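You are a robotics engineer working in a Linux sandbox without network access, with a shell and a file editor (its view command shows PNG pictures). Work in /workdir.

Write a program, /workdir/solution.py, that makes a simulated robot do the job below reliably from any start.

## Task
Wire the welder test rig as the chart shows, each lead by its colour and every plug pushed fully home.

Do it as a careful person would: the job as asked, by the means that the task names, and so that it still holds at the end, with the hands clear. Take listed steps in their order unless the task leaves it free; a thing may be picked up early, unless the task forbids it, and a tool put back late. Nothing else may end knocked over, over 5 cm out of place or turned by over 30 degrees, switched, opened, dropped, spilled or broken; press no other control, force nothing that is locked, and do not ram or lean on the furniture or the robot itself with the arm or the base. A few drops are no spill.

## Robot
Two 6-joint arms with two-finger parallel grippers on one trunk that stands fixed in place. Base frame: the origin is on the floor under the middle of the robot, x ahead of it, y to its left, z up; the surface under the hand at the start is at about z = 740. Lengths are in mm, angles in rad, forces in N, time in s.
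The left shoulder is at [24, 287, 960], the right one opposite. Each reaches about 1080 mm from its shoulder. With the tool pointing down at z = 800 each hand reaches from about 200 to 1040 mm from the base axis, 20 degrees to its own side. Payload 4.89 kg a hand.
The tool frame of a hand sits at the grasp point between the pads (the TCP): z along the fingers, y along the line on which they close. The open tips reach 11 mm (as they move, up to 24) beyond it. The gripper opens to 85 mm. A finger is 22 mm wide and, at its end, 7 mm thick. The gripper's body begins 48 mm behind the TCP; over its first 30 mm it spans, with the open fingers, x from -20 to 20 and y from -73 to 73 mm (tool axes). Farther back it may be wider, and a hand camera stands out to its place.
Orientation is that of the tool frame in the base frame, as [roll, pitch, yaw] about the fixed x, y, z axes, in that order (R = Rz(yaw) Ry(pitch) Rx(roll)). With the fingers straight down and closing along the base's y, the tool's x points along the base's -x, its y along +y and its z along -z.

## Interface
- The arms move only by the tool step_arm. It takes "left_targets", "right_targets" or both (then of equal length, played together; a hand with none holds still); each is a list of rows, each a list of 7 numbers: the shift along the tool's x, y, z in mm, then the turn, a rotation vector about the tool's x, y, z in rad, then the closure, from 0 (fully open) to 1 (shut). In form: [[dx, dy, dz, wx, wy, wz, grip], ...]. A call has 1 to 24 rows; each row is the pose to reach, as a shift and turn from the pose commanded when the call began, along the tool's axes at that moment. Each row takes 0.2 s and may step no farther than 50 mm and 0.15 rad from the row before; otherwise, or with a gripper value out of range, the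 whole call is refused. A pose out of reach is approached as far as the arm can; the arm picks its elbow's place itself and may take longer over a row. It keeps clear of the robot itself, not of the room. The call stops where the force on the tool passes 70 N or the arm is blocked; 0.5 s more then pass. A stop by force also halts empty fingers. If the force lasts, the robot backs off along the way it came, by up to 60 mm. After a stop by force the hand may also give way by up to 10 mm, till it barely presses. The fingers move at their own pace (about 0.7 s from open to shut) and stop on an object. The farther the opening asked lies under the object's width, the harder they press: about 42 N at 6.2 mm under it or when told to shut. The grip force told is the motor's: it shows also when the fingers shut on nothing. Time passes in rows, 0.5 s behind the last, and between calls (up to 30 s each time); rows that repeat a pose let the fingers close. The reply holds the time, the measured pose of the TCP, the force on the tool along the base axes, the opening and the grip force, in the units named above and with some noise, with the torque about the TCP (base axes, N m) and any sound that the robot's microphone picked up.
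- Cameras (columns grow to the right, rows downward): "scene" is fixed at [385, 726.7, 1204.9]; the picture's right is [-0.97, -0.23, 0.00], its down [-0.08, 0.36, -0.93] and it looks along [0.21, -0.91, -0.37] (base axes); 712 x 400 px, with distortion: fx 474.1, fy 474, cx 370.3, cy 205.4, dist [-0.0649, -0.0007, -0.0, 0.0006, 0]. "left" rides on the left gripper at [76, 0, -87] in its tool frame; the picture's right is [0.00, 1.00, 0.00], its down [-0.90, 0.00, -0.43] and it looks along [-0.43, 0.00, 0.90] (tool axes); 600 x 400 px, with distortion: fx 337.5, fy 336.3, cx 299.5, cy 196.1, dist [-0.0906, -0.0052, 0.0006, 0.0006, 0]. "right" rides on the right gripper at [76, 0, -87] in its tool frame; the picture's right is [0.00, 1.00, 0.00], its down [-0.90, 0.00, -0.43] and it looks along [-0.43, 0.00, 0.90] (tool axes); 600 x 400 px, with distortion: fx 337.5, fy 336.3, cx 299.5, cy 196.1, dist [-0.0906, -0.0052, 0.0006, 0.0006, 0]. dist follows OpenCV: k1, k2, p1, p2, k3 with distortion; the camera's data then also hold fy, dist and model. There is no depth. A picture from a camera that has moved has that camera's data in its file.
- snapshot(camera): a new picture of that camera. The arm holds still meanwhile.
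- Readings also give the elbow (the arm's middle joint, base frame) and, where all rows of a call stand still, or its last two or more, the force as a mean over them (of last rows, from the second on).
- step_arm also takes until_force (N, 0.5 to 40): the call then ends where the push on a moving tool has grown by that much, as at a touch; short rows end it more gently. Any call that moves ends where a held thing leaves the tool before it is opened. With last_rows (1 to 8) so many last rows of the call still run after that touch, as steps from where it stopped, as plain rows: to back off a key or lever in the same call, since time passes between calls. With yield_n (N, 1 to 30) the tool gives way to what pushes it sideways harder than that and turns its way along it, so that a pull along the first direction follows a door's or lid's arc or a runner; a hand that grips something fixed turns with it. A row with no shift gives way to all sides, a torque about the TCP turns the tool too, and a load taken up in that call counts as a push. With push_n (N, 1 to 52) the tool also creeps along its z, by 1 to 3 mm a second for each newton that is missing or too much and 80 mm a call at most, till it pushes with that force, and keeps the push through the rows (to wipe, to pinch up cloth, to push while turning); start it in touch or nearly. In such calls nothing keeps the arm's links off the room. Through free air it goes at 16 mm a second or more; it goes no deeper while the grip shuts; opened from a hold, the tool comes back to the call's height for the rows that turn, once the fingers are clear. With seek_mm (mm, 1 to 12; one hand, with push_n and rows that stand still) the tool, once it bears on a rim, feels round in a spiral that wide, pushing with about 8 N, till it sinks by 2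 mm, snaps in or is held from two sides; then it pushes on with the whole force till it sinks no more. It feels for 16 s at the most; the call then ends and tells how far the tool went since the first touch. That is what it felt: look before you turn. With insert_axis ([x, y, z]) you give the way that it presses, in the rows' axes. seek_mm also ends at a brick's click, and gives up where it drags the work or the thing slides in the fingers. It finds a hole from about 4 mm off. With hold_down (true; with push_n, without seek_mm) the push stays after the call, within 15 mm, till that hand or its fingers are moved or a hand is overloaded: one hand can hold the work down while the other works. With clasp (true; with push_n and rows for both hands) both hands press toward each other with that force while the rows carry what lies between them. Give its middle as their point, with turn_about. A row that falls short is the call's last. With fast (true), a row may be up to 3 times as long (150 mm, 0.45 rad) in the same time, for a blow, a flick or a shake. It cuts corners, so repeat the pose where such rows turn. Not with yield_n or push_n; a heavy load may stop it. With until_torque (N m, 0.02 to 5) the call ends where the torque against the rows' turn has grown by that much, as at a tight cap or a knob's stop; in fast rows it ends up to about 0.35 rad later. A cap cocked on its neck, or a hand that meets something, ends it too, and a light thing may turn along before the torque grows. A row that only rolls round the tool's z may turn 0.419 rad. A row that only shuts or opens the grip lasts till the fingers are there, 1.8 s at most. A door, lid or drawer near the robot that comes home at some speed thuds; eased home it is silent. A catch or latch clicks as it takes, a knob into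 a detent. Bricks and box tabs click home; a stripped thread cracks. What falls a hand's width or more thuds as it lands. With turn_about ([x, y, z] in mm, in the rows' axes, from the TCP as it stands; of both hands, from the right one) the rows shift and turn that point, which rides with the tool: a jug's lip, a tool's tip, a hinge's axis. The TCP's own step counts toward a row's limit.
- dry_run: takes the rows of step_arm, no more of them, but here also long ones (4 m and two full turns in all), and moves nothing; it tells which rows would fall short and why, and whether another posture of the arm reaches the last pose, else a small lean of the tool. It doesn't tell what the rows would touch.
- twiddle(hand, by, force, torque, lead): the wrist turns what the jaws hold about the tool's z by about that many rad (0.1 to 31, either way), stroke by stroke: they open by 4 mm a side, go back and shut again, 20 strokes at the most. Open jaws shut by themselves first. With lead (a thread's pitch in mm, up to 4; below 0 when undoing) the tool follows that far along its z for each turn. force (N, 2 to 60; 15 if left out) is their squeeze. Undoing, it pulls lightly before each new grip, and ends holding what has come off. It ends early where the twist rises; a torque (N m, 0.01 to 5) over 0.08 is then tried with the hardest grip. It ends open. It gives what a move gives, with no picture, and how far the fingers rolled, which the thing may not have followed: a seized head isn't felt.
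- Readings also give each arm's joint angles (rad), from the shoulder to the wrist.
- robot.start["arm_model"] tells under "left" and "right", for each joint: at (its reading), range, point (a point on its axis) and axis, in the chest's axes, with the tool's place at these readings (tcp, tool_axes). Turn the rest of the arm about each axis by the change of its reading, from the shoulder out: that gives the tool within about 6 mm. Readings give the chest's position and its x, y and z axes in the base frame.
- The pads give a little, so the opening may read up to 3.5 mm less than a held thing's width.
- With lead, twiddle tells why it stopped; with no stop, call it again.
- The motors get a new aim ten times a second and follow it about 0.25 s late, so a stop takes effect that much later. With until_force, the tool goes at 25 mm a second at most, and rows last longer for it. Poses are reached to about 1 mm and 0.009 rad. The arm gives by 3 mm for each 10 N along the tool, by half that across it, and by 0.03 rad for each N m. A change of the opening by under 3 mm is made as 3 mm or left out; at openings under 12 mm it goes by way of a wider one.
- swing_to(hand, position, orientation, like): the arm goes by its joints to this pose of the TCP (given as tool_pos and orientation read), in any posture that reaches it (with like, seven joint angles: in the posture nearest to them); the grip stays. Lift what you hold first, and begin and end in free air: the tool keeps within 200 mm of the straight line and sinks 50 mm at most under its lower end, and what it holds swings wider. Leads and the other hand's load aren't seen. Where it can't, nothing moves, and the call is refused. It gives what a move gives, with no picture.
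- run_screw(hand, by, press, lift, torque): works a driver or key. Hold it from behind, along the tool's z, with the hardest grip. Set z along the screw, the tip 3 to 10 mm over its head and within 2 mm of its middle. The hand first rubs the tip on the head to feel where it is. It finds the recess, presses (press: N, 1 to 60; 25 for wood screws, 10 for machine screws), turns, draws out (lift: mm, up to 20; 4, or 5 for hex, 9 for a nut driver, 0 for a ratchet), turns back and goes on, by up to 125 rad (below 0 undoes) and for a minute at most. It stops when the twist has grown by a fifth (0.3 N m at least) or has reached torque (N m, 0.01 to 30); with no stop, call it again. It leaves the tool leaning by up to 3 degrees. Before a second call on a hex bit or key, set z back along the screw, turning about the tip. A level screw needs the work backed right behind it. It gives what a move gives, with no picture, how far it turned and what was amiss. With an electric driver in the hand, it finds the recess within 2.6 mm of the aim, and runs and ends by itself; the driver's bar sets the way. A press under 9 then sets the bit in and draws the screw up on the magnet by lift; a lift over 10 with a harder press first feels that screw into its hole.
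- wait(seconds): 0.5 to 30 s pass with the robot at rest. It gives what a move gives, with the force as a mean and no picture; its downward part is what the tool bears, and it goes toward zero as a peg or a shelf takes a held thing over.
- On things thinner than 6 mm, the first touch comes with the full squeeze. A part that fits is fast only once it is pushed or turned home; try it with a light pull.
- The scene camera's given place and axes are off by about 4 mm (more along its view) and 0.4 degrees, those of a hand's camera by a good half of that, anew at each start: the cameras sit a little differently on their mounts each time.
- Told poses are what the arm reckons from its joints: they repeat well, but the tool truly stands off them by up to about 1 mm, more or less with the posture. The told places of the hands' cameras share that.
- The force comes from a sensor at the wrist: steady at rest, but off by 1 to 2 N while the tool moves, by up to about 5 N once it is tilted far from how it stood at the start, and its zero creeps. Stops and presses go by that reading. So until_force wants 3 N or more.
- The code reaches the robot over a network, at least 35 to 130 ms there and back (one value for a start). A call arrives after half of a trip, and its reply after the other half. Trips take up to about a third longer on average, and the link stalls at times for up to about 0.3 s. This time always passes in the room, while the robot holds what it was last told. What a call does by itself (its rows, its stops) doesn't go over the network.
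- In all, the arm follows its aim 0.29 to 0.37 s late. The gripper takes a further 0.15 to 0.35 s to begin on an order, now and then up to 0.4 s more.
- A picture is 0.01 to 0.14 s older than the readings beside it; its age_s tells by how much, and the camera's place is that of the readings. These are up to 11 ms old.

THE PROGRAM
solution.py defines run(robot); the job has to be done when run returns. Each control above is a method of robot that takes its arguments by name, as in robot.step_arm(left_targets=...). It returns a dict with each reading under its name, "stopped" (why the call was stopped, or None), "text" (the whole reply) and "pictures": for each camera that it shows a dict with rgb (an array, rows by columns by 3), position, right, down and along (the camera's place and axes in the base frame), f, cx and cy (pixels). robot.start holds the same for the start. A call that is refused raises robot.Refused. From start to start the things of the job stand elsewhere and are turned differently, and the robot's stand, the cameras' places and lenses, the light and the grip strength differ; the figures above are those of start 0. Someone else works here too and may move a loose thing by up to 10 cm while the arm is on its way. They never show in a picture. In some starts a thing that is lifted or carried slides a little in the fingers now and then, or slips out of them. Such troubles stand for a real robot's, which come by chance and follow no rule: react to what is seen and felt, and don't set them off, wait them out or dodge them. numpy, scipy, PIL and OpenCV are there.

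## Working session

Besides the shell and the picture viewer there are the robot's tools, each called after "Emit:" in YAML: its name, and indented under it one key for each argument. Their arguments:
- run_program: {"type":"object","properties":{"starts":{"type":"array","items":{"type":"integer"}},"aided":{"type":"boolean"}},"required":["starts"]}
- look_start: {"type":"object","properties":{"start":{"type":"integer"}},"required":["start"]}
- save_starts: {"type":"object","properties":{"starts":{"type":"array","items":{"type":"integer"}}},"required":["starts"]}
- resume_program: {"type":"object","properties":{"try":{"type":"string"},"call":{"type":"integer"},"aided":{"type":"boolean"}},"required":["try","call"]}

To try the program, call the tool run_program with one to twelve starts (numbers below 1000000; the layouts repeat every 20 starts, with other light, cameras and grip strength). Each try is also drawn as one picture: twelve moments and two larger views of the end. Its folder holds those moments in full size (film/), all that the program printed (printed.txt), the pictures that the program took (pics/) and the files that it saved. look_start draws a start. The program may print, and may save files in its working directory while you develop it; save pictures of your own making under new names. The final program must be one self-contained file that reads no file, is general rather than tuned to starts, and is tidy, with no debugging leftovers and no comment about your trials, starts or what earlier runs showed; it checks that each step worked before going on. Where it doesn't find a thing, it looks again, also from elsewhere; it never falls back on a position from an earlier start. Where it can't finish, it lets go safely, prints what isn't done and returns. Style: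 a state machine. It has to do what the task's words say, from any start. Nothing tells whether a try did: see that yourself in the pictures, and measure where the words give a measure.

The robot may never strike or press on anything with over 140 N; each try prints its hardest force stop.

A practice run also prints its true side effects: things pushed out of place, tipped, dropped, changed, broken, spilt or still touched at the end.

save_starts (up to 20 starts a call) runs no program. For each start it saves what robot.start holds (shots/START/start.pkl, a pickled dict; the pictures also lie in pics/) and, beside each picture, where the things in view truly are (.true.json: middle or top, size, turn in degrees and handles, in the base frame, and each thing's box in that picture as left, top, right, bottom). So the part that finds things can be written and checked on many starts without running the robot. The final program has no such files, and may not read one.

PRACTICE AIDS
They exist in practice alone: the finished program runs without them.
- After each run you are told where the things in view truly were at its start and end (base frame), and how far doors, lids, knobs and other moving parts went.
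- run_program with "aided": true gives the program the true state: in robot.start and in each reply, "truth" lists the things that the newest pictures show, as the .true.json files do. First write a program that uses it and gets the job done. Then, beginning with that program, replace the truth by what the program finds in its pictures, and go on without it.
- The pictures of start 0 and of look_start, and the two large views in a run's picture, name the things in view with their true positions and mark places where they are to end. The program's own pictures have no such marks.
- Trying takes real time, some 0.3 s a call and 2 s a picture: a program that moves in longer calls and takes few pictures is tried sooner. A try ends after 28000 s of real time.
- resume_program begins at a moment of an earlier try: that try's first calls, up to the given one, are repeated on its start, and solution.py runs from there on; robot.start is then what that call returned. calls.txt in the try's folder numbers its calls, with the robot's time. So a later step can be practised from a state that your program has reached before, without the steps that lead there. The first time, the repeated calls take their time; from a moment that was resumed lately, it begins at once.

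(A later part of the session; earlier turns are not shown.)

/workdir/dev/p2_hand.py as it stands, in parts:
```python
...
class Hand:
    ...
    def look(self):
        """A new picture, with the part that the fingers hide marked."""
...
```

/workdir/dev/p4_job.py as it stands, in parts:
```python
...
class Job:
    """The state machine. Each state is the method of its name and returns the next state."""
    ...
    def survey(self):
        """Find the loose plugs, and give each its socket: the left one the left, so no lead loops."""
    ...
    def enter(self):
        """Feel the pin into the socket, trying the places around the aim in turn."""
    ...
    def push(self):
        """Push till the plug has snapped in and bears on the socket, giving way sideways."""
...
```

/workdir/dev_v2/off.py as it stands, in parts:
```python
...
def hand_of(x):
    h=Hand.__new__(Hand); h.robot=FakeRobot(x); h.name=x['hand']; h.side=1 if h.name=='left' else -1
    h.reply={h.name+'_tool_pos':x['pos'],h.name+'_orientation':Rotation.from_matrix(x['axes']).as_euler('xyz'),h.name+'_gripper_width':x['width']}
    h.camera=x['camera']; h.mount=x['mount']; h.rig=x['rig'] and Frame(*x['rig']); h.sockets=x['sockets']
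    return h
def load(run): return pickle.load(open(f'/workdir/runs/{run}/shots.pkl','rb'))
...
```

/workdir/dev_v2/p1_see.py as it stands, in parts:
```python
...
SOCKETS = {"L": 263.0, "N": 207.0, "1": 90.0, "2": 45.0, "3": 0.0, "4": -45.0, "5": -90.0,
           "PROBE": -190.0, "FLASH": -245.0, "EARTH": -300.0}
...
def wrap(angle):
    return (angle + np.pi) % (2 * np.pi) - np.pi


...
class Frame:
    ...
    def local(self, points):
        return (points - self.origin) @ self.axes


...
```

```bash
cd /workdir; cat > dev/t12.py <<'E'
exec(open('/workdir/dev/off.py').read())
S=load(sys.argv[1])
chart=dict(zip(SOCKETS,'red blue blue red white yellow green white yellow green'.split()))
def job_for(i):
    xs=S[i:i+2]; j=Job.__new__(Job); hs={x['hand']:hand_of(x) for x in xs}
    for h in hs.values():
        h.look_from=(lambda h: lambda *a: h.look())(h); h.park=lambda:None
    j.left,j.right=j.hands=hs['left'],hs['right']; j.hand=j.left; j.chart=chart; j.filled=set(xs[0]['seated']); j.failures=[]
    return j
for i,x in enumerate(S):
    if x['state']=='survey' and S[i-1]['state']!='survey':
        j=job_for(i); t=time.time(); j.survey(); rig=j.left.rig
        print(i,round(time.time()-t,1),' '.join(f"{m.socket}:{m.plug.colour[0]}({rig.local(m.plug.centre)[0]:.0f},{rig.local(m.plug.centre)[1]:.0f},{np.degrees(wrap(m.plug.yaw)):.0f})={m.cost:.1f}+{m.harm:.1f}" for m in j.moves))
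E
python dev/t12.py 010_start3; grep views runs/010_start3/log.txt | sed -n 6,7p
```

```text
14 2.0 L:r(-127,83,-8)=0.0+12.1 2:r(-139,-2,-8)=2.3+20.8 4:y(-76,-73,-5)=1.3+8.2 FLASH:y(-84,-156,-5)=0.0+11.1 5:g(-158,-202,18)=0.0+10.7 EARTH:g(-133,-284,17)=0.0+8.2 N:b(-91,229,14)=0.0+9.1 1:b(-70,146,14)=0.0+11.4 3:w(-53,86,2)=0.0+22.9 PROBE:w(-51,0,1)=0.0+10.4
22 1.5 2:r(-123,98,-26)=4.7+8.3 4:y(-77,-72,-6)=1.0+3.0 FLASH:y(-85,-158,-5)=0.0+5.8 5:g(-159,-202,18)=0.0+5.4 EARTH:g(-133,-284,17)=0.0+3.0 N:b(-49,241,-4)=0.3+17.3 1:b(-48,149,2)=0.0+9.6 3:w(-42,191,-28)=0.0+16.6 PROBE:w(-113,61,-54)=0.5+5.4
30 1.4 2:r(-123,98,-26)=4.7+8.3 4:y(-76,-72,-5)=1.0+3.0 FLASH:y(-84,-157,-5)=0.0+6.1 5:g(-158,-198,43)=0.0+4.2 N:b(-49,241,-5)=0.3+17.4 1:b(-48,149,1)=0.0+9.6 3:w(-42,190,-28)=0.0+16.7 PROBE:w(-113,61,-54)=0.5+5.2
38 1.4 2:r(-123,98,-26)=4.7+8.3 FLASH:y(-84,-160,-13)=0.0+5.2 5:g(-158,-198,43)=0.0+2.0 N:b(-49,240,-4)=0.3+17.5 1:b(-48,149,2)=0.0+9.6 3:w(-42,190,-27)=0.0+16.8 PROBE:w(-112,60,-54)=0.5+5.6
46 1.3 2:r(-123,98,-26)=5.0+8.3 FLASH:y(-84,-160,-13)=0.0+2.0 N:b(-49,241,-5)=0.3+17.5 1:b(-48,149,2)=0.0+9.6 3:w(-42,190,-28)=0.0+16.8 PROBE:w(-113,61,-54)=0.5+5.5
54 0.9 2:r(-123,98,-26)=5.0+8.3 N:b(-49,240,-4)=0.3+17.5 1:b(-48,149,1)=0.0+9.6 3:w(-42,190,-28)=0.0+16.8 PROBE:w(-112,60,-54)=0.5+3.0
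62 0.9 2:r(-65,29,-52)=0.3+3.2 N:b(-48,241,-4)=0.4+5.3 1:b(-58,100,-17)=0.0+6.4 3:w(-92,130,83)=0.2+1.5
70 0.6 N:b(-48,241,-3)=0.7+2.4 1:b(-59,95,-14)=0.0+4.3 3:w(-93,123,87)=0.6+0.0
78 0.4 N:b(-57,240,-2)=0.0+1.0 1:b(-58,97,-18)=0.0+1.0
89 0.4 N:b(-48,239,19)=0.0+0.0
    2 views 2:r(-122,101,-26)=4.2+5.2 N:b(-49,240,-4)=0.9+16.5 1:b(-48,149,1)=0.2+6.9 3:w(-42,190,-28)=0.2+16.6 PROBE:w(-112,60,-54)=0.2+3.0
    2 views 2:r(-65,29,-52)=0.3+0.0 N:b(-48,241,-4)=1.2+1.0 1:b(-58,100,-17)=0.2+2.2 3:w(-92,130,83)=0.3+1.6
```

Emit:
run_program:
  starts: [4,5,6,7,8,9,10,11,12,13,14,15]
  aided: true

```text
start 4: the program ran to its end; ended at 914 s after 575 calls; force stops 0; side effects: none; picture: runs/011_start4/film.png
truly, at the start (base frame, mm): red test lead middle [579.0, 71.0, 743.0]; red test plug middle [701.0, 86.0, 747.0], turned -100.0 degrees; red test plug middle [666.0, 0.0, 748.0], turned -104.0 degrees; blue test lead middle [662.0, 298.0, 743.0]; blue test plug middle [777.0, 282.0, 747.0], turned -120.0 degrees; blue test plug middle [734.0, 207.0, 747.0], turned -120.0 degrees; green test lead middle [588.0, -233.0, 743.0]; green test plug middle [693.0, -182.0, 747.0], turned -86.0 degrees; green test plug middle [699.0, -268.0, 747.0], turned -86.0 degrees; white test lead middle [658.0, 19.0, 743.0]; white test plug middle [774.0, 26.0, 747.0], turned -109.0 degrees; white test plug middle [748.0, -56.0, 747.0], turned -107.0 degrees; yellow test lead middle [677.0, -146.0, 744.0]; yellow test plug middle [791.0, -106.0, 747.0], turned -98.0 degrees; yellow test plug middle [779.0, -191.0, 747.0], turned -98.0 degrees
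truly, at the end (base frame, mm): red test lead middle [739.0, 135.0, 767.0]; red test plug middle [831.0, 243.0, 782.0], turned -90.0 degrees; red test plug middle [831.0, 25.0, 782.0], turned -90.0 degrees; blue test lead middle [727.0, 128.0, 760.0]; blue test plug middle [831.0, 187.0, 782.0], turned -90.0 degrees; blue test plug middle [831.0, 70.0, 782.0], turned -90.0 degrees; green test lead middle [738.0, -215.0, 760.0]; green test plug middle [831.0, -110.0, 782.0], turned -90.0 degrees; green test plug middle [831.0, -320.0, 782.0], turned -90.0 degrees; white test lead middle [734.0, -114.0, 760.0]; white test plug middle [831.0, -20.0, 782.0], turned -90.0 degrees; white test plug middle [831.0, -210.0, 782.0], turned -90.0 degrees; yellow test lead middle [736.0, -163.0, 764.0]; yellow test plug middle [831.0, -65.0, 782.0], turned -90.0 degrees; yellow test plug middle [831.0, -265.0, 782.0], turned -91.0 degrees
Chart: L red, N blue, 1 blue, 2 red, 3 white, 4 yellow, 5 green, PROBE white, FLASH yellow, EARTH green
A blue plug is in 1.
A blue plug is in N.
A green plug is in EARTH.
A green plug is in 5.
A yellow plug is in FLASH.
A white plug is in PROBE.
A white plug is in 3.
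A red plug is in 2.
A red plug is in L.
A yellow plug is in 4.
The rig is wired as the chart shows.

start 5: the program ran to its end; ended at 696 s after 481 calls; force stops 0; side effects: none; picture: runs/011_start5/film.png
truly, at the start (base frame, mm): red test lead middle [656.0, 26.0, 743.0]; red test plug middle [766.0, 65.0, 747.0], turned -92.0 degrees; red test plug middle [763.0, -21.0, 747.0], turned -92.0 degrees; blue test lead middle [637.0, 298.0, 743.0]; blue test plug middle [753.0, 305.0, 747.0], turned -108.0 degrees; blue test plug middle [727.0, 223.0, 747.0], turned -108.0 degrees; green test lead middle [576.0, -305.0, 743.0]; green test plug middle [685.0, -300.0, 747.0], turned -107.0 degrees; green test plug middle [675.0, -369.0, 747.0], turned -108.0 degrees; white test lead middle [586.0, -66.0, 744.0]; white test plug middle [676.0, 8.0, 748.0], turned -72.0 degrees; white test plug middle [702.0, -74.0, 747.0], turned -73.0 degrees; yellow test lead middle [622.0, -178.0, 743.0]; yellow test plug middle [726.0, -151.0, 747.0], turned -99.0 degrees; yellow test plug middle [732.0, -232.0, 747.0], turned -100.0 degrees
truly, at the end (base frame, mm): red test lead middle [689.0, 133.0, 760.0]; red test plug middle [781.0, 243.0, 782.0], turned -89.0 degrees; red test plug middle [781.0, 25.0, 782.0], turned -90.0 degrees; blue test lead middle [677.0, 127.0, 761.0]; blue test plug middle [781.0, 187.0, 782.0], turned -90.0 degrees; blue test plug middle [781.0, 70.0, 782.0], turned -90.0 degrees; green test lead middle [687.0, -214.0, 764.0]; green test plug middle [781.0, -110.0, 782.0], turned -89.0 degrees; green test plug middle [781.0, -320.0, 782.0], turned -90.0 degrees; white test lead middle [684.0, -117.0, 760.0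]; white test plug middle [781.0, -20.0, 781.0], turned -91.0 degrees; white test plug middle [781.0, -210.0, 782.0], turned -90.0 degrees; yellow test lead middle [686.0, -167.0, 760.0]; yellow test plug middle [781.0, -65.0, 782.0], turned -90.0 degrees; yellow test plug middle [781.0, -265.0, 782.0], turned -90.0 degrees; cotton wiping cloth middle [723.0, -623.0, 758.0], its own corners [[677.0, -619.0, 741.0], [730.0, -733.0, 756.0], [665.0, -662.0, 777.0], [798.0, -497.0, 743.0]], 22% lying open
Chart: L red, N blue, 1 blue, 2 red, 3 white, 4 yellow, 5 green, PROBE white, FLASH yellow, EARTH green
A red plug is in L.
A yellow plug is in FLASH.
A white plug is in PROBE.
A yellow plug is in 4.
A green plug is in 5.
A green plug is in EARTH.
A red plug is in 2.
A white plug is in 3.
A blue plug is in 1.
A blue plug is in N.
The rig is wired as the chart shows.

start 6: the program ran to its end; ended at 732 s after 489 calls; force stops 0; side effects: none; picture: runs/011_start6/film.png
truly, at the start (base frame, mm): red test lead middle [566.0, 133.0, 743.0]; red test plug middle [654.0, 209.0, 747.0], turned -71.0 degrees; red test plug middle [682.0, 127.0, 747.0], turned -71.0 degrees; blue test lead middle [519.0, 304.0, 743.0]; blue test plug middle [630.0, 339.0, 747.0], turned -94.0 degrees; blue test plug middle [624.0, 253.0, 747.0], turned -94.0 degrees; green test lead middle [541.0, -301.0, 743.0]; green test plug middle [636.0, -233.0, 747.0], turned -76.0 degrees; green test plug middle [656.0, -316.0, 747.0], turned -76.0 degrees; white test lead middle [514.0, 31.0, 744.0]; white test plug middle [620.0, 79.0, 747.0], turned -87.0 degrees; white test plug middle [624.0, -7.0, 747.0], turned -88.0 degrees; yellow test lead middle [510.0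, -10.0, 743.0]; yellow test plug middle [620.0, 28.0, 747.0], turned -93.0 degrees; yellow test plug middle [615.0, -58.0, 747.0], turned -93.0 degrees
truly, at the end (base frame, mm): red test lead middle [639.0, 184.0, 761.0]; red test plug middle [731.0, 293.0, 782.0], turned -90.0 degrees; red test plug middle [731.0, 75.0, 782.0], turned -90.0 degrees; blue test lead middle [627.0, 178.0, 761.0]; blue test plug middle [731.0, 237.0, 782.0], turned -90.0 degrees; blue test plug middle [732.0, 120.0, 782.0], turned -90.0 degrees; green test lead middle [637.0, -164.0, 763.0]; green test plug middle [731.0, -60.0, 782.0], turned -90.0 degrees; white test lead middle [634.0, -66.0, 763.0]; white test plug middle [731.0, 30.0, 782.0], turned -90.0 degrees; white test plug middle [731.0, -160.0, 782.0], turned -90.0 degrees; yellow test lead middle [636.0, -116.0, 761.0]; yellow test plug middle [731.0, -15.0, 782.0], turned -90.0 degrees; cotton wiping cloth middle [673.0, -573.0, 758.0], its own corners [[627.0, -569.0, 741.0], [680.0, -683.0, 756.0], [615.0, -612.0, 777.0], [748.0, -447.0, 743.0]], 22% lying open
Chart: L red, N blue, 1 blue, 2 red, 3 white, 4 yellow, 5 green, PROBE white, FLASH yellow, EARTH green
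A yellow plug is in FLASH.
A green plug is in 5.
A green plug is in EARTH.
A red plug is in L.
A white plug is in PROBE.
A red plug is in 2.
A yellow plug is in 4.
A white plug is in 3.
A blue plug is in 1.
A blue plug is in N.
The rig is wired as the chart shows.

start 7: the program ran to its end; ended at 804 s after 524 calls; force stops 0; side effects: none; picture: runs/011_start7/film.png
truly, at the start (base frame, mm): red test lead middle [673.0, 98.0, 743.0]; red test plug middle [774.0, 157.0, 747.0], turned -81.0 degrees; red test plug middle [786.0, 72.0, 747.0], turned -81.0 degrees; blue test lead middle [556.0, 126.0, 741.0]; blue test plug middle [654.0, 188.0, 747.0], turned -79.0 degrees; blue test plug middle [670.0, 104.0, 748.0], turned -79.0 degrees; green test lead middle [597.0, -154.0, 744.0]; green test plug middle [710.0, -157.0, 747.0], turned -113.0 degrees; green test plug middle [684.0, -234.0, 747.0], turned -113.0 degrees; white test lead middle [696.0, -2.0, 743.0]; white test plug middle [807.0, 34.0, 747.0], turned -94.0 degrees; white test plug middle [800.0, -52.0, 747.0], turned -94.0 degrees; yellow test lead middle [660.0, -155.0, 743.0]; yellow test plug middle [768.0, -112.0, 747.0], turned -90.0 degrees; yellow test plug middle [768.0, -198.0, 747.0], turned -90.0 degrees
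truly, at the end (base frame, mm): red test lead middle [738.0, 133.0, 761.0]; red test plug middle [831.0, 242.0, 782.0], turned -89.0 degrees; red test plug middle [831.0, 25.0, 782.0], turned -91.0 degrees; blue test lead middle [727.0, 127.0, 761.0]; blue test plug middle [831.0, 187.0, 782.0], turned -90.0 degrees; blue test plug middle [831.0, 70.0, 782.0], turned -90.0 degrees; green test lead middle [737.0, -213.0, 762.0]; green test plug middle [831.0, -110.0, 782.0], turned -90.0 degrees; green test plug middle [831.0, -320.0, 782.0], turned -91.0 degrees; white test lead middle [735.0, -114.0, 762.0]; white test plug middle [831.0, -20.0, 782.0], turned -90.0 degrees; white test plug middle [831.0, -210.0, 782.0], turned -90.0 degrees; yellow test lead middle [737.0, -158.0, 762.0]; yellow test plug middle [831.0, -65.0, 781.0], turned -90.0 degrees; yellow test plug middle [831.0, -265.0, 782.0], turned -90.0 degrees
Chart: L red, N blue, 1 blue, 2 red, 3 white, 4 yellow, 5 green, PROBE white, FLASH yellow, EARTH green
A green plug is in 5.
A green plug is in EARTH.
A yellow plug is in FLASH.
A white plug is in PROBE.
A red plug is in L.
A white plug is in 3.
A red plug is in 2.
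A blue plug is in 1.
A blue plug is in N.
A yellow plug is in 4.
The rig is wired as the chart shows.

start 8: the program ran to its end; ended at 692 s after 453 calls; force stops 0; side effects: none; picture: runs/011_start8/film.png
truly, at the start (base frame, mm): red test lead middle [700.0, -67.0, 743.0]; red test plug middle [781.0, 14.0, 747.0], turned -66.0 degrees; red test plug middle [817.0, -63.0, 747.0], turned -67.0 degrees; blue test lead middle [664.0, 254.0, 743.0]; blue test plug middle [775.0, 221.0, 747.0], turned -129.0 degrees; blue test plug middle [721.0, 153.0, 747.0], turned -129.0 degrees; green test lead middle [722.0, -369.0, 743.0]; green test plug middle [823.0, -310.0, 747.0], turned -81.0 degrees; green test plug middle [835.0, -395.0, 747.0], turned -81.0 degrees; white test lead middle [705.0, -74.0, 744.0]; white test plug middle [818.0, -25.0, 747.0], turned -85.0 degrees; white test plug middle [807.0, -113.0, 747.0], turned -87.0 degrees; yellow test lead middle [674.0, -253.0, 743.0]; yellow test plug middle [744.0, -160.0, 747.0], turned -58.0 degrees; yellow test plug middle [789.0, -234.0, 747.0], turned -58.0 degrees
truly, at the end (base frame, mm): red test lead middle [790.0, 85.0, 761.0]; red test plug middle [881.0, 193.0, 782.0], turned -90.0 degrees; red test plug middle [881.0, -25.0, 782.0], turned -90.0 degrees; blue test lead middle [777.0, 77.0, 761.0]; blue test plug middle [881.0, 137.0, 782.0], turned -90.0 degrees; blue test plug middle [881.0, 20.0, 782.0], turned -90.0 degrees; green test lead middle [787.0, -264.0, 762.0]; green test plug middle [881.0, -160.0, 782.0], turned -90.0 degrees; green test plug middle [881.0, -370.0, 782.0], turned -90.0 degrees; white test lead middle [784.0, -166.0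, 762.0]; white test plug middle [881.0, -70.0, 782.0], turned -90.0 degrees; white test plug middle [881.0, -260.0, 782.0], turned -90.0 degrees; yellow test lead middle [786.0, -215.0, 760.0]; yellow test plug middle [881.0, -115.0, 782.0], turned -90.0 degrees; yellow test plug middle [881.0, -315.0, 782.0], turned -90.0 degrees
Chart: L red, N blue, 1 blue, 2 red, 3 white, 4 yellow, 5 green, PROBE white, FLASH yellow, EARTH green
A red plug is in L.
A yellow plug is in 4.
A green plug is in 5.
A yellow plug is in FLASH.
A green plug is in EARTH.
A blue plug is in 1.
A blue plug is in N.
A white plug is in PROBE.
A white plug is in 3.
A red plug is in 2.
The rig is wired as the chart shows.

start 9: the program ran to its end; ended at 686 s after 495 calls; force stops 0; side effects: none; picture: runs/011_start9/film.png
truly, at the start (base frame, mm): red test lead middle [553.0, 195.0, 743.0]; red test plug middle [668.0, 212.0, 747.0], turned -103.0 degrees; red test plug middle [649.0, 128.0, 747.0], turned -103.0 degrees; blue test lead middle [500.0, 308.0, 743.0]; blue test plug middle [610.0, 343.0, 747.0], turned -94.0 degrees; blue test plug middle [604.0, 258.0, 747.0], turned -94.0 degrees; green test lead middle [577.0, -254.0, 743.0]; green test plug middle [691.0, -233.0, 747.0], turned -101.0 degrees; green test plug middle [674.0, -317.0, 747.0], turned -101.0 degrees; white test lead middle [558.0, 49.0, 743.0]; white test plug middle [669.0, 85.0, 747.0], turned -94.0 degrees; white test plug middle [663.0, -1.0, 747.0], turned -94.0 degrees; yellow test lead middle [572.0, -74.0, 743.0]; yellow test plug middle [688.0, -90.0, 747.0], turned -119.0 degrees; yellow test plug middle [645.0, -165.0, 747.0], turned -119.0 degrees; knurled nut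 middle [650.0, 665.0, 746.0], turned -90.0 degrees
truly, at the end (base frame, mm): red test lead middle [639.0, 184.0, 761.0]; red test plug middle [731.0, 293.0, 782.0], turned -90.0 degrees; red test plug middle [731.0, 75.0, 782.0], turned -90.0 degrees; blue test lead middle [627.0, 177.0, 761.0]; blue test plug middle [731.0, 237.0, 781.0], turned -90.0 degrees; blue test plug middle [731.0, 120.0, 782.0], turned -90.0 degrees; green test lead middle [637.0, -164.0, 762.0]; green test plug middle [731.0, -60.0, 782.0], turned -90.0 degrees; green test plug middle [731.0, -270.0, 782.0], turned -90.0 degrees; white test lead middle [634.0, -66.0, 762.0]; white test plug middle [731.0, 30.0, 782.0], turned -90.0 degrees; white test plug middle [731.0, -160.0, 782.0], turned -90.0 degrees; yellow test lead middle [636.0, -115.0, 761.0]; yellow test plug middle [731.0, -15.0, 782.0], turned -90.0 degrees; yellow test plug middle [731.0, -215.0, 782.0], turned -90.0 degrees; cotton wiping cloth middle [673.0, -573.0, 758.0], its own corners [[627.0, -569.0, 741.0], [680.0, -683.0, 756.0], [615.0, -612.0, 777.0], [748.0, -447.0, 743.0]], 22% lying open
Chart: L red, N blue, 1 blue, 2 red, 3 white, 4 yellow, 5 green, PROBE white, FLASH yellow, EARTH green
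A yellow plug is in 4.
A green plug is in 5.
A yellow plug is in FLASH.
A green plug is in EARTH.
A white plug is in PROBE.
A white plug is in 3.
A red plug is in 2.
A red plug is in L.
A blue plug is in 1.
A blue plug is in N.
The rig is wired as the chart shows.

start 10: the program ran to its end; ended at 721 s after 478 calls; force stops 0; side effects: none; picture: runs/011_start10/film.png
truly, at the start (base frame, mm): red test lead middle [525.0, 2.0, 743.0]; red test plug middle [639.0, 25.0, 747.0], turned -100.0 degrees; red test plug middle [624.0, -59.0, 748.0], turned -101.0 degrees; blue test lead middle [535.0, 132.0, 743.0]; blue test plug middle [646.0, 164.0, 747.0], turned -96.0 degrees; blue test plug middle [638.0, 79.0, 747.0], turned -96.0 degrees; green test lead middle [587.0, -257.0, 743.0]; green test plug middle [694.0, -212.0, 747.0], turned -89.0 degrees; green test plug middle [696.0, -298.0, 747.0], turned -89.0 degrees; white test lead middle [608.0, -87.0, 744.0]; white test plug middle [711.0, -30.0, 747.0], turned -83.0 degrees; white test plug middle [720.0, -116.0, 747.0], turned -83.0 degrees; yellow test lead middle [622.0, -141.0, 743.0]; yellow test plug middle [715.0, -73.0, 747.0], turned -76.0 degrees; yellow test plug middle [737.0, -156.0, 747.0], turned -76.0 degrees
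truly, at the end (base frame, mm): red test lead middle [688.0, 83.0, 766.0]; red test plug middle [781.0, 193.0, 781.0], turned -90.0 degrees; red test plug middle [781.0, -25.0, 782.0], turned -90.0 degrees; blue test lead middle [677.0, 78.0, 761.0]; blue test plug middle [781.0, 137.0, 782.0], turned -90.0 degrees; blue test plug middle [781.0, 20.0, 782.0], turned -90.0 degrees; green test lead middle [688.0, -265.0, 760.0]; green test plug middle [781.0, -160.0, 781.0], turned -90.0 degrees; green test plug middle [781.0, -370.0, 782.0], turned -90.0 degrees; white test lead middle [684.0, -165.0, 761.0]; white test plug middle [781.0, -70.0, 782.0], turned -90.0 degrees; white test plug middle [781.0, -260.0, 782.0], turned -90.0 degrees; yellow test lead middle [686.0, -216.0, 760.0]; yellow test plug middle [781.0, -115.0, 782.0], turned -90.0 degrees; yellow test plug middle [781.0, -315.0, 782.0], turned -90.0 degrees
Chart: L red, N blue, 1 blue, 2 red, 3 white, 4 yellow, 5 green, PROBE white, FLASH yellow, EARTH green
A green plug is in EARTH.
A yellow plug is in FLASH.
A green plug is in 5.
A blue plug is in 1.
A blue plug is in N.
A white plug is in PROBE.
A yellow plug is in 4.
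A white plug is in 3.
A red plug is in 2.
A red plug is in L.
The rig is wired as the chart shows.

start 11: the program ran to its end; ended at 798 s after 515 calls; force stops 0; side effects: none; picture: runs/011_start11/film.png
truly, at the start (base frame, mm): red test lead middle [640.0, 182.0, 743.0]; red test plug middle [732.0, 249.0, 747.0], turned -72.0 degrees; red test plug middle [758.0, 167.0, 747.0], turned -72.0 degrees; blue test lead middle [609.0, 356.0, 743.0]; blue test plug middle [698.0, 431.0, 747.0], turned -71.0 degrees; blue test plug middle [725.0, 350.0, 747.0], turned -71.0 degrees; green test lead middle [541.0, -188.0, 743.0]; green test plug middle [654.0, -161.0, 747.0], turned -98.0 degrees; green test plug middle [642.0, -246.0, 747.0], turned -98.0 degrees; white test lead middle [567.0, 91.0, 743.0]; white test plug middle [674.0, 135.0, 747.0], turned -90.0 degrees; white test plug middle [675.0, 49.0, 747.0], turned -90.0 degrees; yellow test lead middle [628.0, -27.0, 743.0]; yellow test plug middle [741.0, -3.0, 747.0], turned -100.0 degrees; yellow test plug middle [727.0, -88.0, 747.0], turned -100.0 degrees
truly, at the end (base frame, mm): red test lead middle [690.0, 237.0, 761.0]; red test plug middle [781.0, 343.0, 782.0], turned -90.0 degrees; red test plug middle [781.0, 125.0, 782.0], turned -90.0 degrees; blue test lead middle [677.0, 227.0, 761.0]; blue test plug middle [781.0, 287.0, 782.0], turned -90.0 degrees; blue test plug middle [781.0, 170.0, 782.0], turned -90.0 degrees; green test lead middle [687.0, -114.0, 762.0]; green test plug middle [781.0, -10.0, 782.0], turned -90.0 degrees; green test plug middle [781.0, -220.0, 782.0], turned -90.0 degrees; white test lead middle [684.0, -16.0, 762.0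]; white test plug middle [781.0, 80.0, 782.0], turned -90.0 degrees; white test plug middle [781.0, -110.0, 782.0], turned -90.0 degrees; yellow test lead middle [686.0, -65.0, 760.0]; yellow test plug middle [781.0, 35.0, 782.0], turned -90.0 degrees; yellow test plug middle [781.0, -165.0, 782.0], turned -90.0 degrees; cotton wiping cloth middle [723.0, -523.0, 758.0], its own corners [[677.0, -519.0, 741.0], [730.0, -633.0, 756.0], [665.0, -562.0, 777.0], [798.0, -397.0, 743.0]], 22% lying open
Chart: L red, N blue, 1 blue, 2 red, 3 white, 4 yellow, 5 green, PROBE white, FLASH yellow, EARTH green
A red plug is in L.
A yellow plug is in 4.
A green plug is in 5.
A yellow plug is in FLASH.
A green plug is in EARTH.
A white plug is in PROBE.
A white plug is in 3.
A red plug is in 2.
A blue plug is in 1.
A blue plug is in N.
The rig is wired as the chart shows.

start 12: the program ran to its end; ended at 791 s after 518 calls; force stops 0; side effects: none; picture: runs/011_start12/film.png
truly, at the start (base frame, mm): red test lead middle [525.0, 133.0, 743.0]; red test plug middle [640.0, 152.0, 747.0], turned -102.0 degrees; red test plug middle [622.0, 68.0, 747.0], turned -102.0 degrees; blue test lead middle [428.0, 141.0, 743.0]; blue test plug middle [536.0, 188.0, 747.0], turned -88.0 degrees; blue test plug middle [537.0, 97.0, 747.0], turned -90.0 degrees; green test lead middle [502.0, -366.0, 743.0]; green test plug middle [567.0, -270.0, 747.0], turned -56.0 degrees; green test plug middle [615.0, -341.0, 747.0], turned -56.0 degrees; white test lead middle [513.0, 9.0, 743.0]; white test plug middle [629.0, 17.0, 747.0], turned -108.0 degrees; white test plug middle [602.0, -65.0, 747.0], turned -108.0 degrees; yellow test lead middle [461.0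, -128.0, 743.0]; yellow test plug middle [577.0, -114.0, 747.0], turned -105.0 degrees; yellow test plug middle [555.0, -197.0, 747.0], turned -105.0 degrees; cotton wiping cloth middle [623.0, -623.0, 758.0], its own corners [[577.0, -619.0, 741.0], [630.0, -733.0, 756.0], [565.0, -662.0, 777.0], [698.0, -497.0, 743.0]], 22% lying open
truly, at the end (base frame, mm): red test lead middle [589.0, 134.0, 761.0]; red test plug middle [681.0, 243.0, 782.0], turned -89.0 degrees; red test plug middle [681.0, 25.0, 782.0], turned -90.0 degrees; blue test lead middle [577.0, 129.0, 761.0]; blue test plug middle [681.0, 187.0, 781.0], turned -90.0 degrees; blue test plug middle [681.0, 70.0, 782.0], turned -90.0 degrees; green test lead middle [586.0, -215.0, 764.0]; green test plug middle [681.0, -110.0, 782.0], turned -90.0 degrees; green test plug middle [681.0, -320.0, 782.0], turned -91.0 degrees; white test lead middle [584.0, -116.0, 761.0]; white test plug middle [681.0, -20.0, 782.0], turned -90.0 degrees; white test plug middle [681.0, -210.0, 782.0], turned -90.0 degrees; yellow test lead middle [586.0, -165.0, 761.0]; yellow test plug middle [681.0, -65.0, 782.0], turned -90.0 degrees; yellow test plug middle [681.0, -265.0, 782.0], turned -90.0 degrees; cotton wiping cloth middle [623.0, -623.0, 758.0], its own corners [[577.0, -619.0, 741.0], [630.0, -733.0, 756.0], [565.0, -662.0, 777.0], [698.0, -497.0, 743.0]], 22% lying open
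Chart: L red, N blue, 1 blue, 2 red, 3 white, 4 yellow, 5 green, PROBE white, FLASH yellow, EARTH green
A red plug is in L.
A yellow plug is in FLASH.
A green plug is in EARTH.
A white plug is in PROBE.
A yellow plug is in 4.
A green plug is in 5.
A white plug is in 3.
A red plug is in 2.
A blue plug is in 1.
A blue plug is in N.
The rig is wired as the chart shows.

start 13: the program ran to its end; ended at 737 s after 480 calls; force stops 0; side effects: none; picture: runs/011_start13/film.png
truly, at the start (base frame, mm): red test lead middle [533.0, 250.0, 743.0]; red test plug middle [649.0, 257.0, 747.0], turned -108.0 degrees; red test plug middle [622.0, 175.0, 747.0], turned -108.0 degrees; blue test lead middle [448.0, 286.0, 740.0]; blue test plug middle [563.0, 305.0, 747.0], turned -102.0 degrees; blue test plug middle [545.0, 222.0, 748.0], turned -101.0 degrees; green test lead middle [572.0, -266.0, 743.0]; green test plug middle [663.0, -194.0, 747.0], turned -73.0 degrees; green test plug middle [688.0, -276.0, 747.0], turned -73.0 degrees; white test lead middle [606.0, 115.0, 748.0]; white test plug middle [698.0, 195.0, 747.0], turned -81.0 degrees; white test plug middle [712.0, 111.0, 747.0], turned -81.0 degrees; yellow test lead middle [589.0, 38.0, 743.0]; yellow test plug middle [705.0, 35.0, 747.0], turned -113.0 degrees; yellow test plug middle [672.0, -44.0, 747.0], turned -113.0 degrees
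truly, at the end (base frame, mm): red test lead middle [639.0, 235.0, 761.0]; red test plug middle [731.0, 125.0, 782.0], turned -90.0 degrees; blue test lead middle [627.0, 228.0, 761.0]; blue test plug middle [731.0, 170.0, 782.0], turned -90.0 degrees; green test lead middle [637.0, -114.0, 763.0]; green test plug middle [731.0, -10.0, 782.0], turned -90.0 degrees; green test plug middle [731.0, -220.0, 782.0], turned -90.0 degrees; white test lead middle [636.0, -25.0, 767.0]; white test plug middle [731.0, 80.0, 782.0], turned -90.0 degrees; white test plug middle [731.0, -110.0, 782.0], turned -90.0 degrees; yellow test lead middle [636.0, -65.0, 761.0]; yellow test plug middle [731.0, 35.0, 782.0], turned -90.0 degrees; yellow test plug middle [731.0, -165.0, 782.0], turned -90.0 degrees; cotton wiping cloth middle [673.0, -523.0, 758.0], its own corners [[627.0, -519.0, 741.0], [680.0, -633.0, 756.0], [615.0, -562.0, 777.0], [748.0, -397.0, 743.0]], 22% lying open
Chart: L red, N blue, 1 blue, 2 red, 3 white, 4 yellow, 5 green, PROBE white, FLASH yellow, EARTH green
A yellow plug is in FLASH.
A yellow plug is in 4.
A green plug is in 5.
A green plug is in EARTH.
A white plug is in PROBE.
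A white plug is in 3.
A red plug is in L.
A red plug is in 2.
A blue plug is in 1.
A blue plug is in N.
The rig is wired as the chart shows.

start 14: the program ran to its end; ended at 882 s after 529 calls; force stops 0; side effects: none; picture: runs/011_start14/film.png
truly, at the start (base frame, mm): red test lead middle [686.0, 17.0, 743.0]; red test plug middle [792.0, 63.0, 747.0], turned -88.0 degrees; red test plug middle [795.0, -22.0, 747.0], turned -88.0 degrees; blue test lead middle [655.0, 108.0, 743.0]; blue test plug middle [736.0, 191.0, 747.0], turned -66.0 degrees; blue test plug middle [771.0, 112.0, 747.0], turned -66.0 degrees; green test lead middle [667.0, -464.0, 743.0]; green test plug middle [766.0, -403.0, 747.0], turned -80.0 degrees; green test plug middle [780.0, -488.0, 747.0], turned -80.0 degrees; white test lead middle [683.0, -84.0, 743.0]; white test plug middle [801.0, -80.0, 747.0], turned -109.0 degrees; white test plug middle [769.0, -161.0, 747.0], turned -110.0 degrees; yellow test lead middle [604.0, -121.0, 744.0]; yellow test plug middle [718.0, -131.0, 747.0], turned -113.0 degrees; yellow test plug middle [691.0, -194.0, 747.0], turned -111.0 degrees
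truly, at the end (base frame, mm): red test lead middle [738.0, 34.0, 766.0]; red test plug middle [832.0, 143.0, 782.0], turned -90.0 degrees; red test plug middle [831.0, -75.0, 782.0], turned -90.0 degrees; blue test lead middle [727.0, 28.0, 761.0]; blue test plug middle [831.0, 87.0, 782.0], turned -90.0 degrees; blue test plug middle [831.0, -30.0, 782.0], turned -90.0 degrees; green test lead middle [738.0, -314.0, 760.0]; green test plug middle [831.0, -210.0, 782.0], turned -90.0 degrees; green test plug middle [831.0, -420.0, 782.0], turned -90.0 degrees; white test lead middle [734.0, -216.0, 760.0]; white test plug middle [831.0, -120.0, 781.0], turned -90.0 degrees; white test plug middle [831.0, -310.0, 782.0], turned -90.0 degrees; yellow test lead middle [735.0, -265.0, 763.0]; yellow test plug middle [831.0, -165.0, 782.0], turned -90.0 degrees; yellow test plug middle [831.0, -365.0, 782.0], turned -90.0 degrees
Chart: L red, N blue, 1 blue, 2 red, 3 white, 4 yellow, 5 green, PROBE white, FLASH yellow, EARTH green
A green plug is in 5.
A green plug is in EARTH.
A yellow plug is in FLASH.
A blue plug is in 1.
A blue plug is in N.
A white plug is in PROBE.
A yellow plug is in 4.
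A white plug is in 3.
A red plug is in L.
A red plug is in 2.
The rig is wired as the chart shows.

start 15: the program ran to its end; ended at 785 s after 489 calls; force stops 0; side effects: none; picture: runs/011_start15/film.png
truly, at the start (base frame, mm): red test lead middle [467.0, -24.0, 744.0]; red test plug middle [578.0, 10.0, 747.0], turned -95.0 degrees; red test plug middle [571.0, -76.0, 747.0], turned -95.0 degrees; blue test lead middle [499.0, 228.0, 743.0]; blue test plug middle [616.0, 228.0, 747.0], turned -112.0 degrees; blue test plug middle [584.0, 149.0, 747.0], turned -112.0 degrees; green test lead middle [481.0, -391.0, 743.0]; green test plug middle [548.0, -295.0, 747.0], turned -57.0 degrees; green test plug middle [595.0, -367.0, 747.0], turned -57.0 degrees; white test lead middle [461.0, -66.0, 743.0]; white test plug middle [570.0, -24.0, 747.0], turned -90.0 degrees; white test plug middle [568.0, -110.0, 747.0], turned -91.0 degrees; yellow test lead middle [519.0, -268.0, 743.0]; yellow test plug middle [629.0, -232.0, 747.0], turned -94.0 degrees; yellow test plug middle [624.0, -318.0, 747.0], turned -94.0 degrees; cotton wiping cloth middle [623.0, -673.0, 758.0], its own corners [[577.0, -669.0, 741.0], [630.0, -783.0, 756.0], [565.0, -712.0, 777.0], [698.0, -547.0, 743.0]], 22% lying open
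truly, at the end (base frame, mm): red test lead middle [589.0, 90.0, 767.0]; red test plug middle [681.0, 193.0, 781.0], turned -91.0 degrees; red test plug middle [681.0, -25.0, 782.0], turned -90.0 degrees; blue test lead middle [577.0, 79.0, 760.0]; blue test plug middle [681.0, 137.0, 782.0], turned -90.0 degrees; blue test plug middle [681.0, 20.0, 782.0], turned -90.0 degrees; green test lead middle [588.0, -257.0, 763.0]; green test plug middle [681.0, -160.0, 782.0], turned -90.0 degrees; green test plug middle [681.0, -370.0, 782.0], turned -91.0 degrees; white test lead middle [584.0, -165.0, 761.0]; white test plug middle [681.0, -70.0, 782.0], turned -90.0 degrees; yellow test lead middle [588.0, -228.0, 762.0]; yellow test plug middle [681.0, -115.0, 782.0], turned -90.0 degrees; yellow test plug middle [681.0, -315.0, 782.0], turned -90.0 degrees; knurled nut middle [600.0, 565.0, 746.0], turned -90.0 degrees; knurled nut middle [656.0, 565.0, 746.0], turned -90.0 degrees
Chart: L red, N blue, 1 blue, 2 red, 3 white, 4 yellow, 5 green, PROBE white, FLASH yellow, EARTH green
A green plug is in EARTH.
A green plug is in 5.
A yellow plug is in FLASH.
A yellow plug is in 4.
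A blue plug is in 1.
A blue plug is in N.
A white plug is in PROBE.
A white plug is in 3.
A red plug is in 2.
A red plug is in L.
The rig is wired as the chart shows.
```

```bash
cd /workdir; rm -rf dev_v3; cp -r dev dev_v3; python dev/s.py 011_start{4,5,6,7,8,9,10,11,12,13,14,15} > tmp/s.txt; python - <<'E'
import re
for l in open('/workdir/tmp/s.txt'):
    l=l.rstrip()
    if not l: continue
    m=re.fullmatch(r'\[\S+\] <\S+ s\d+ y\S+ s(\S+) c(\S+)> held d\((\S+),(\S+),(\S+)\) s(\S+) enter(\d+)/(\d+)N snap push(\d+)/(\d+)N so(\S+)',l)
    if m and float(m[1])>0.6 and float(m[2])<3 and abs(float(m[3]))<3 and abs(float(m[4]))<2 and float(m[6])>0.6 and int(m[7])<10 and int(m[10])<36 and abs(float(m[11]))<1.5: continue
    print(l)
E
```

```text
== 011_start4
[234|s54] <L s56 y-10 s0.60 c8.0> <PROBE s59 y-17 s0.90 c-1.0> held d(-1.0,-0.2,0) s0.76 enter7/9N snap push8/25N so-0.8
[283|s65] <4 s67 y23 s0.89 c8.0> <L s70 y-9 s0.62 c8.0> <3 s73 y27 s0.96 c-1.0> held d(-0.2,0.5,-0) s0.80 enter7/8N snap push7/22N so-0.6
[337|s79] <4 s81 y23 s0.90 c8.0> <L s84 y-10 s0.63 c8.0> <2 s87 y-35 s0.90 c1.3> held d(-3.0,-0.5,2) s0.82 enter7/11N snap push7/25N so0.5
[393|s93] 4views <4 s97 y23 s0.92 c8.0> <L s100 y-10 s0.61 c8.0> PULL_FREE@415s103
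[430|s106] thud <L s108 y20 s0.96 c-1.0> held d(0.0,0.1,1) s0.88 enter6/8N snap push8/24N so-0.8
[471|s114] <4 s116 y24 s0.91 c8.0> PULL_FREE@482s119 STOP(pull_free#495)
[497|s122] <4 s124 y59 s0.74 c8.0> PULL_FREE@508s127
[564|s138] VERIFY@564s138 so-0.9 so-0.3 so-0.0 so0.3 so-0.2 so-0.3 so0.2 so-0.7 so-0.0 so-0.2 FINISH@574s142 real 1035
== 011_start5
[359|s78] <1 s80 y-18 s0.73 c8.0> PULL_FREE@370s83
[469|s102] VERIFY@469s102 so0.4 so0.4 so-0.7 so-0.4 so-0.1 so-0.3 so-0.3 so-0.5 so-0.0 so-0.4 FINISH@480s106 real 821.
== 011_start6
[276|s62] <4 s64 y69 s0.96 c2.4> <1 s67 y-4 s0.80 c8.0> held d(-1.4,1.9,-1) s0.89 enter7/6N snap push8/21N so-0.6
[324|s73] 4views <3 s77 y65 s0.95 c-1.0> held d(0.2,0.4,0) s0.80 enter7/6N snap push8/24N so-0.6
[370|s83] <1 s85 y-4 s0.79 c8.0> PULL_FREE@381s88
[477|s107] VERIFY@477s107 so-0.3 so0.0 so-0.7 so-0.5 so-0.8 so-1.1 so-1.0 so-0.9 so-0.2 so-0.7 FINISH@488s111 real 827.
== 011_start7
[72|s22] <EARTH s24 y-47 s0.54 c-0.8> held d(-2.2,0.0,2) s0.67 enter6/7N snap push9/26N so-0.6
[114|s30] <FLASH s32 y-2 s0.85 c-1.0> held d(0.6,-1.8,3) s0.70 enter6/12N push15/57N so4.2 so4.4 so3.7 REGRIP@168s40 snap push8/28N so-0.3
[184|s41] <PROBE s43 y-4 s0.86 c-1.0> held d(1.6,-3.1,4) s0.74 enter6/11N snap push8/28N so0.2
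[429|s89] <4 s91 y23 s0.66 c8.0> PULL_FREE@440s94 STOP(pull_free#456)
[459|s97] <4 s99 y57 s0.81 c-0.7> GRASP-FAIL
[472|s103] <4 s105 y57 s0.80 c-0.7> held d(3.7,-0.4,4) s0.70 enter6/11N snap push8/24N so0.3
[513|s111] VERIFY@513s111 so0.2 so-0.0 so0.1 so0.3 so-0.3 so-0.2 so-0.5 so0.0 so0.3 so0.2 FINISH@523s115 real 961.
== 011_start8
[316|s70] <PROBE s72 y-20 s0.99 c0.5> held d(2.2,-0.3,-6) s0.75 enter10/16N snap push7/20N so-0.5
[442|s94] VERIFY@442s94 so-0.4 so-0.1 so-0.7 so-0.6 so-0.3 so0.2 so-0.0 so-0.2 so0.1 so0.2 FINISH@452s98 real 794.
== 011_start9
[30|s14] <4 s16 y-29 s0.94 c-1.0> held d(0.3,-0.5,1) s0.80 enter15/11N snap push6/17N so-1.0
[205|s46] <PROBE s48 y-4 s0.94 c1.1> held d(0.9,-1.1,5) s0.70 enter6/13N push14/33N so8.8 so8.2 so8.5 REGRIP@256s56 snap push11/32N so0.1
[483|s97] VERIFY@483s97 so-0.4 so-0.3 so0.1 so-0.1 so-0.4 so-0.6 so-0.4 so-0.2 so-0.3 so-0.3 FINISH@494s101 real 785.
== 011_start10
[400|s86] <L s88 y11 s0.75 c8.0> PULL_FREE@411s91
[468|s102] VERIFY@468s102 so0.5 so0.2 so-0.7 so-0.7 so-0.7 so-0.6 so-0.4 so-1.1 so-0.9 so-1.2 FINISH@477s106 real 828.
== 011_start11
[70|s22] <4 s24 y-10 s1.00 c-1.0> held d(0.4,-0.7,2) s0.80 enter7/9N snap push8/25N so-1.9
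[152|s38] 4views <FLASH s42 y-17 s0.92 c-1.0> held d(-0.6,-0.5,2) s0.83 enter7/6N snap push6/18N so-0.4
[321|s72] 4views <2 s76 y-25 s0.91 c-1.0> held d(-0.7,-0.4,1) s0.80 enter7/9N snap push8/23N so-1.2
[367|s82] <1 s84 y18 s0.67 c8.0> PULL_FREE@378s87
[393|s90] <1 s92 y7 s0.73 c8.0> PULL_FREE@404s95
[503|s114] VERIFY@503s114 so0.1 so-0.3 so-0.9 so-0.8 so-1.3 so-1.6 so-1.3 so-0.4 so0.2 so-0.1 FINISH@514s118 real 867.
== 011_start12
[30|s14] <L s16 y-12 s0.97 c-1.0> held d(0.2,-0.2,2) s0.84 enter7/10N push16/58N so5.0 so4.4 so4.8 REGRIP@88s24 snap push9/27N so0.1
[432|s89] <N s91 y41 s0.62 c8.0> PULL_FREE@443s94
[458|s97] <N s99 y67 s0.91 c-1.0> held d(0.3,-2.0,5) s0.79 enter13/13N snap push8/28N so0.3
[506|s105] VERIFY@506s105 so-0.4 so-0.1 so-0.7 so-0.8 so-0.7 so-0.6 so-0.2 so0.4 so0.3 so0.4 FINISH@517s109 real 894.
== 011_start13
[401|s86] <N s88 y33 s0.69 c8.0> PULL_FREE@412s91
[468|s102] VERIFY@468s102 so-0.1 so-0.3 so-0.1 so-0.3 so-0.1 so-0.6 so-0.7 so0.1 so0.4 so0.2 FINISH@479s106 real 874.
== 011_start14
[239|s54] <L s56 y2 s1.00 c8.0> <PROBE s59 y-20 s0.85 c-1.0> held d(-0.5,0.2,1) s0.76 enter6/4N snap push7/17N so-0.4
[326|s73] <L s75 y2 s1.00 c8.0> <3 s78 y41 s0.81 c-1.0> held d(1.0,-0.3,0) s0.76 enter7/12N snap push8/28N so0.3
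[375|s84] <L s86 y2 s1.00 c8.0> <2 s89 y2 s0.85 c8.0> PULL_FREE@394s92
[451|s103] <2 s105 y-21 s0.83 c8.0> PULL_FREE@462s108
[518|s119] VERIFY@518s119 so0.1 so0.2 so-0.6 so-0.0 so-0.3 so-0.6 so-0.7 so-0.3 so0.1 so-0.4 FINISH@528s123 real 987.
== 011_start15
[362|s78] <L s80 y3 s0.94 c8.0> <2 s83 y-13 s0.96 c0.7> held d(0.0,0.4,2) s0.88 enter8/11N snap push6/20N so0.4
[410|s89] <L s91 y13 s0.94 c8.0> PULL_FREE@421s94
[477|s105] VERIFY@477s105 so0.5 so0.1 so0.4 so0.4 so0.1 so-0.1 so-0.3 so-0.9 so-0.6 so-0.6 FINISH@488s109 real 897.
```

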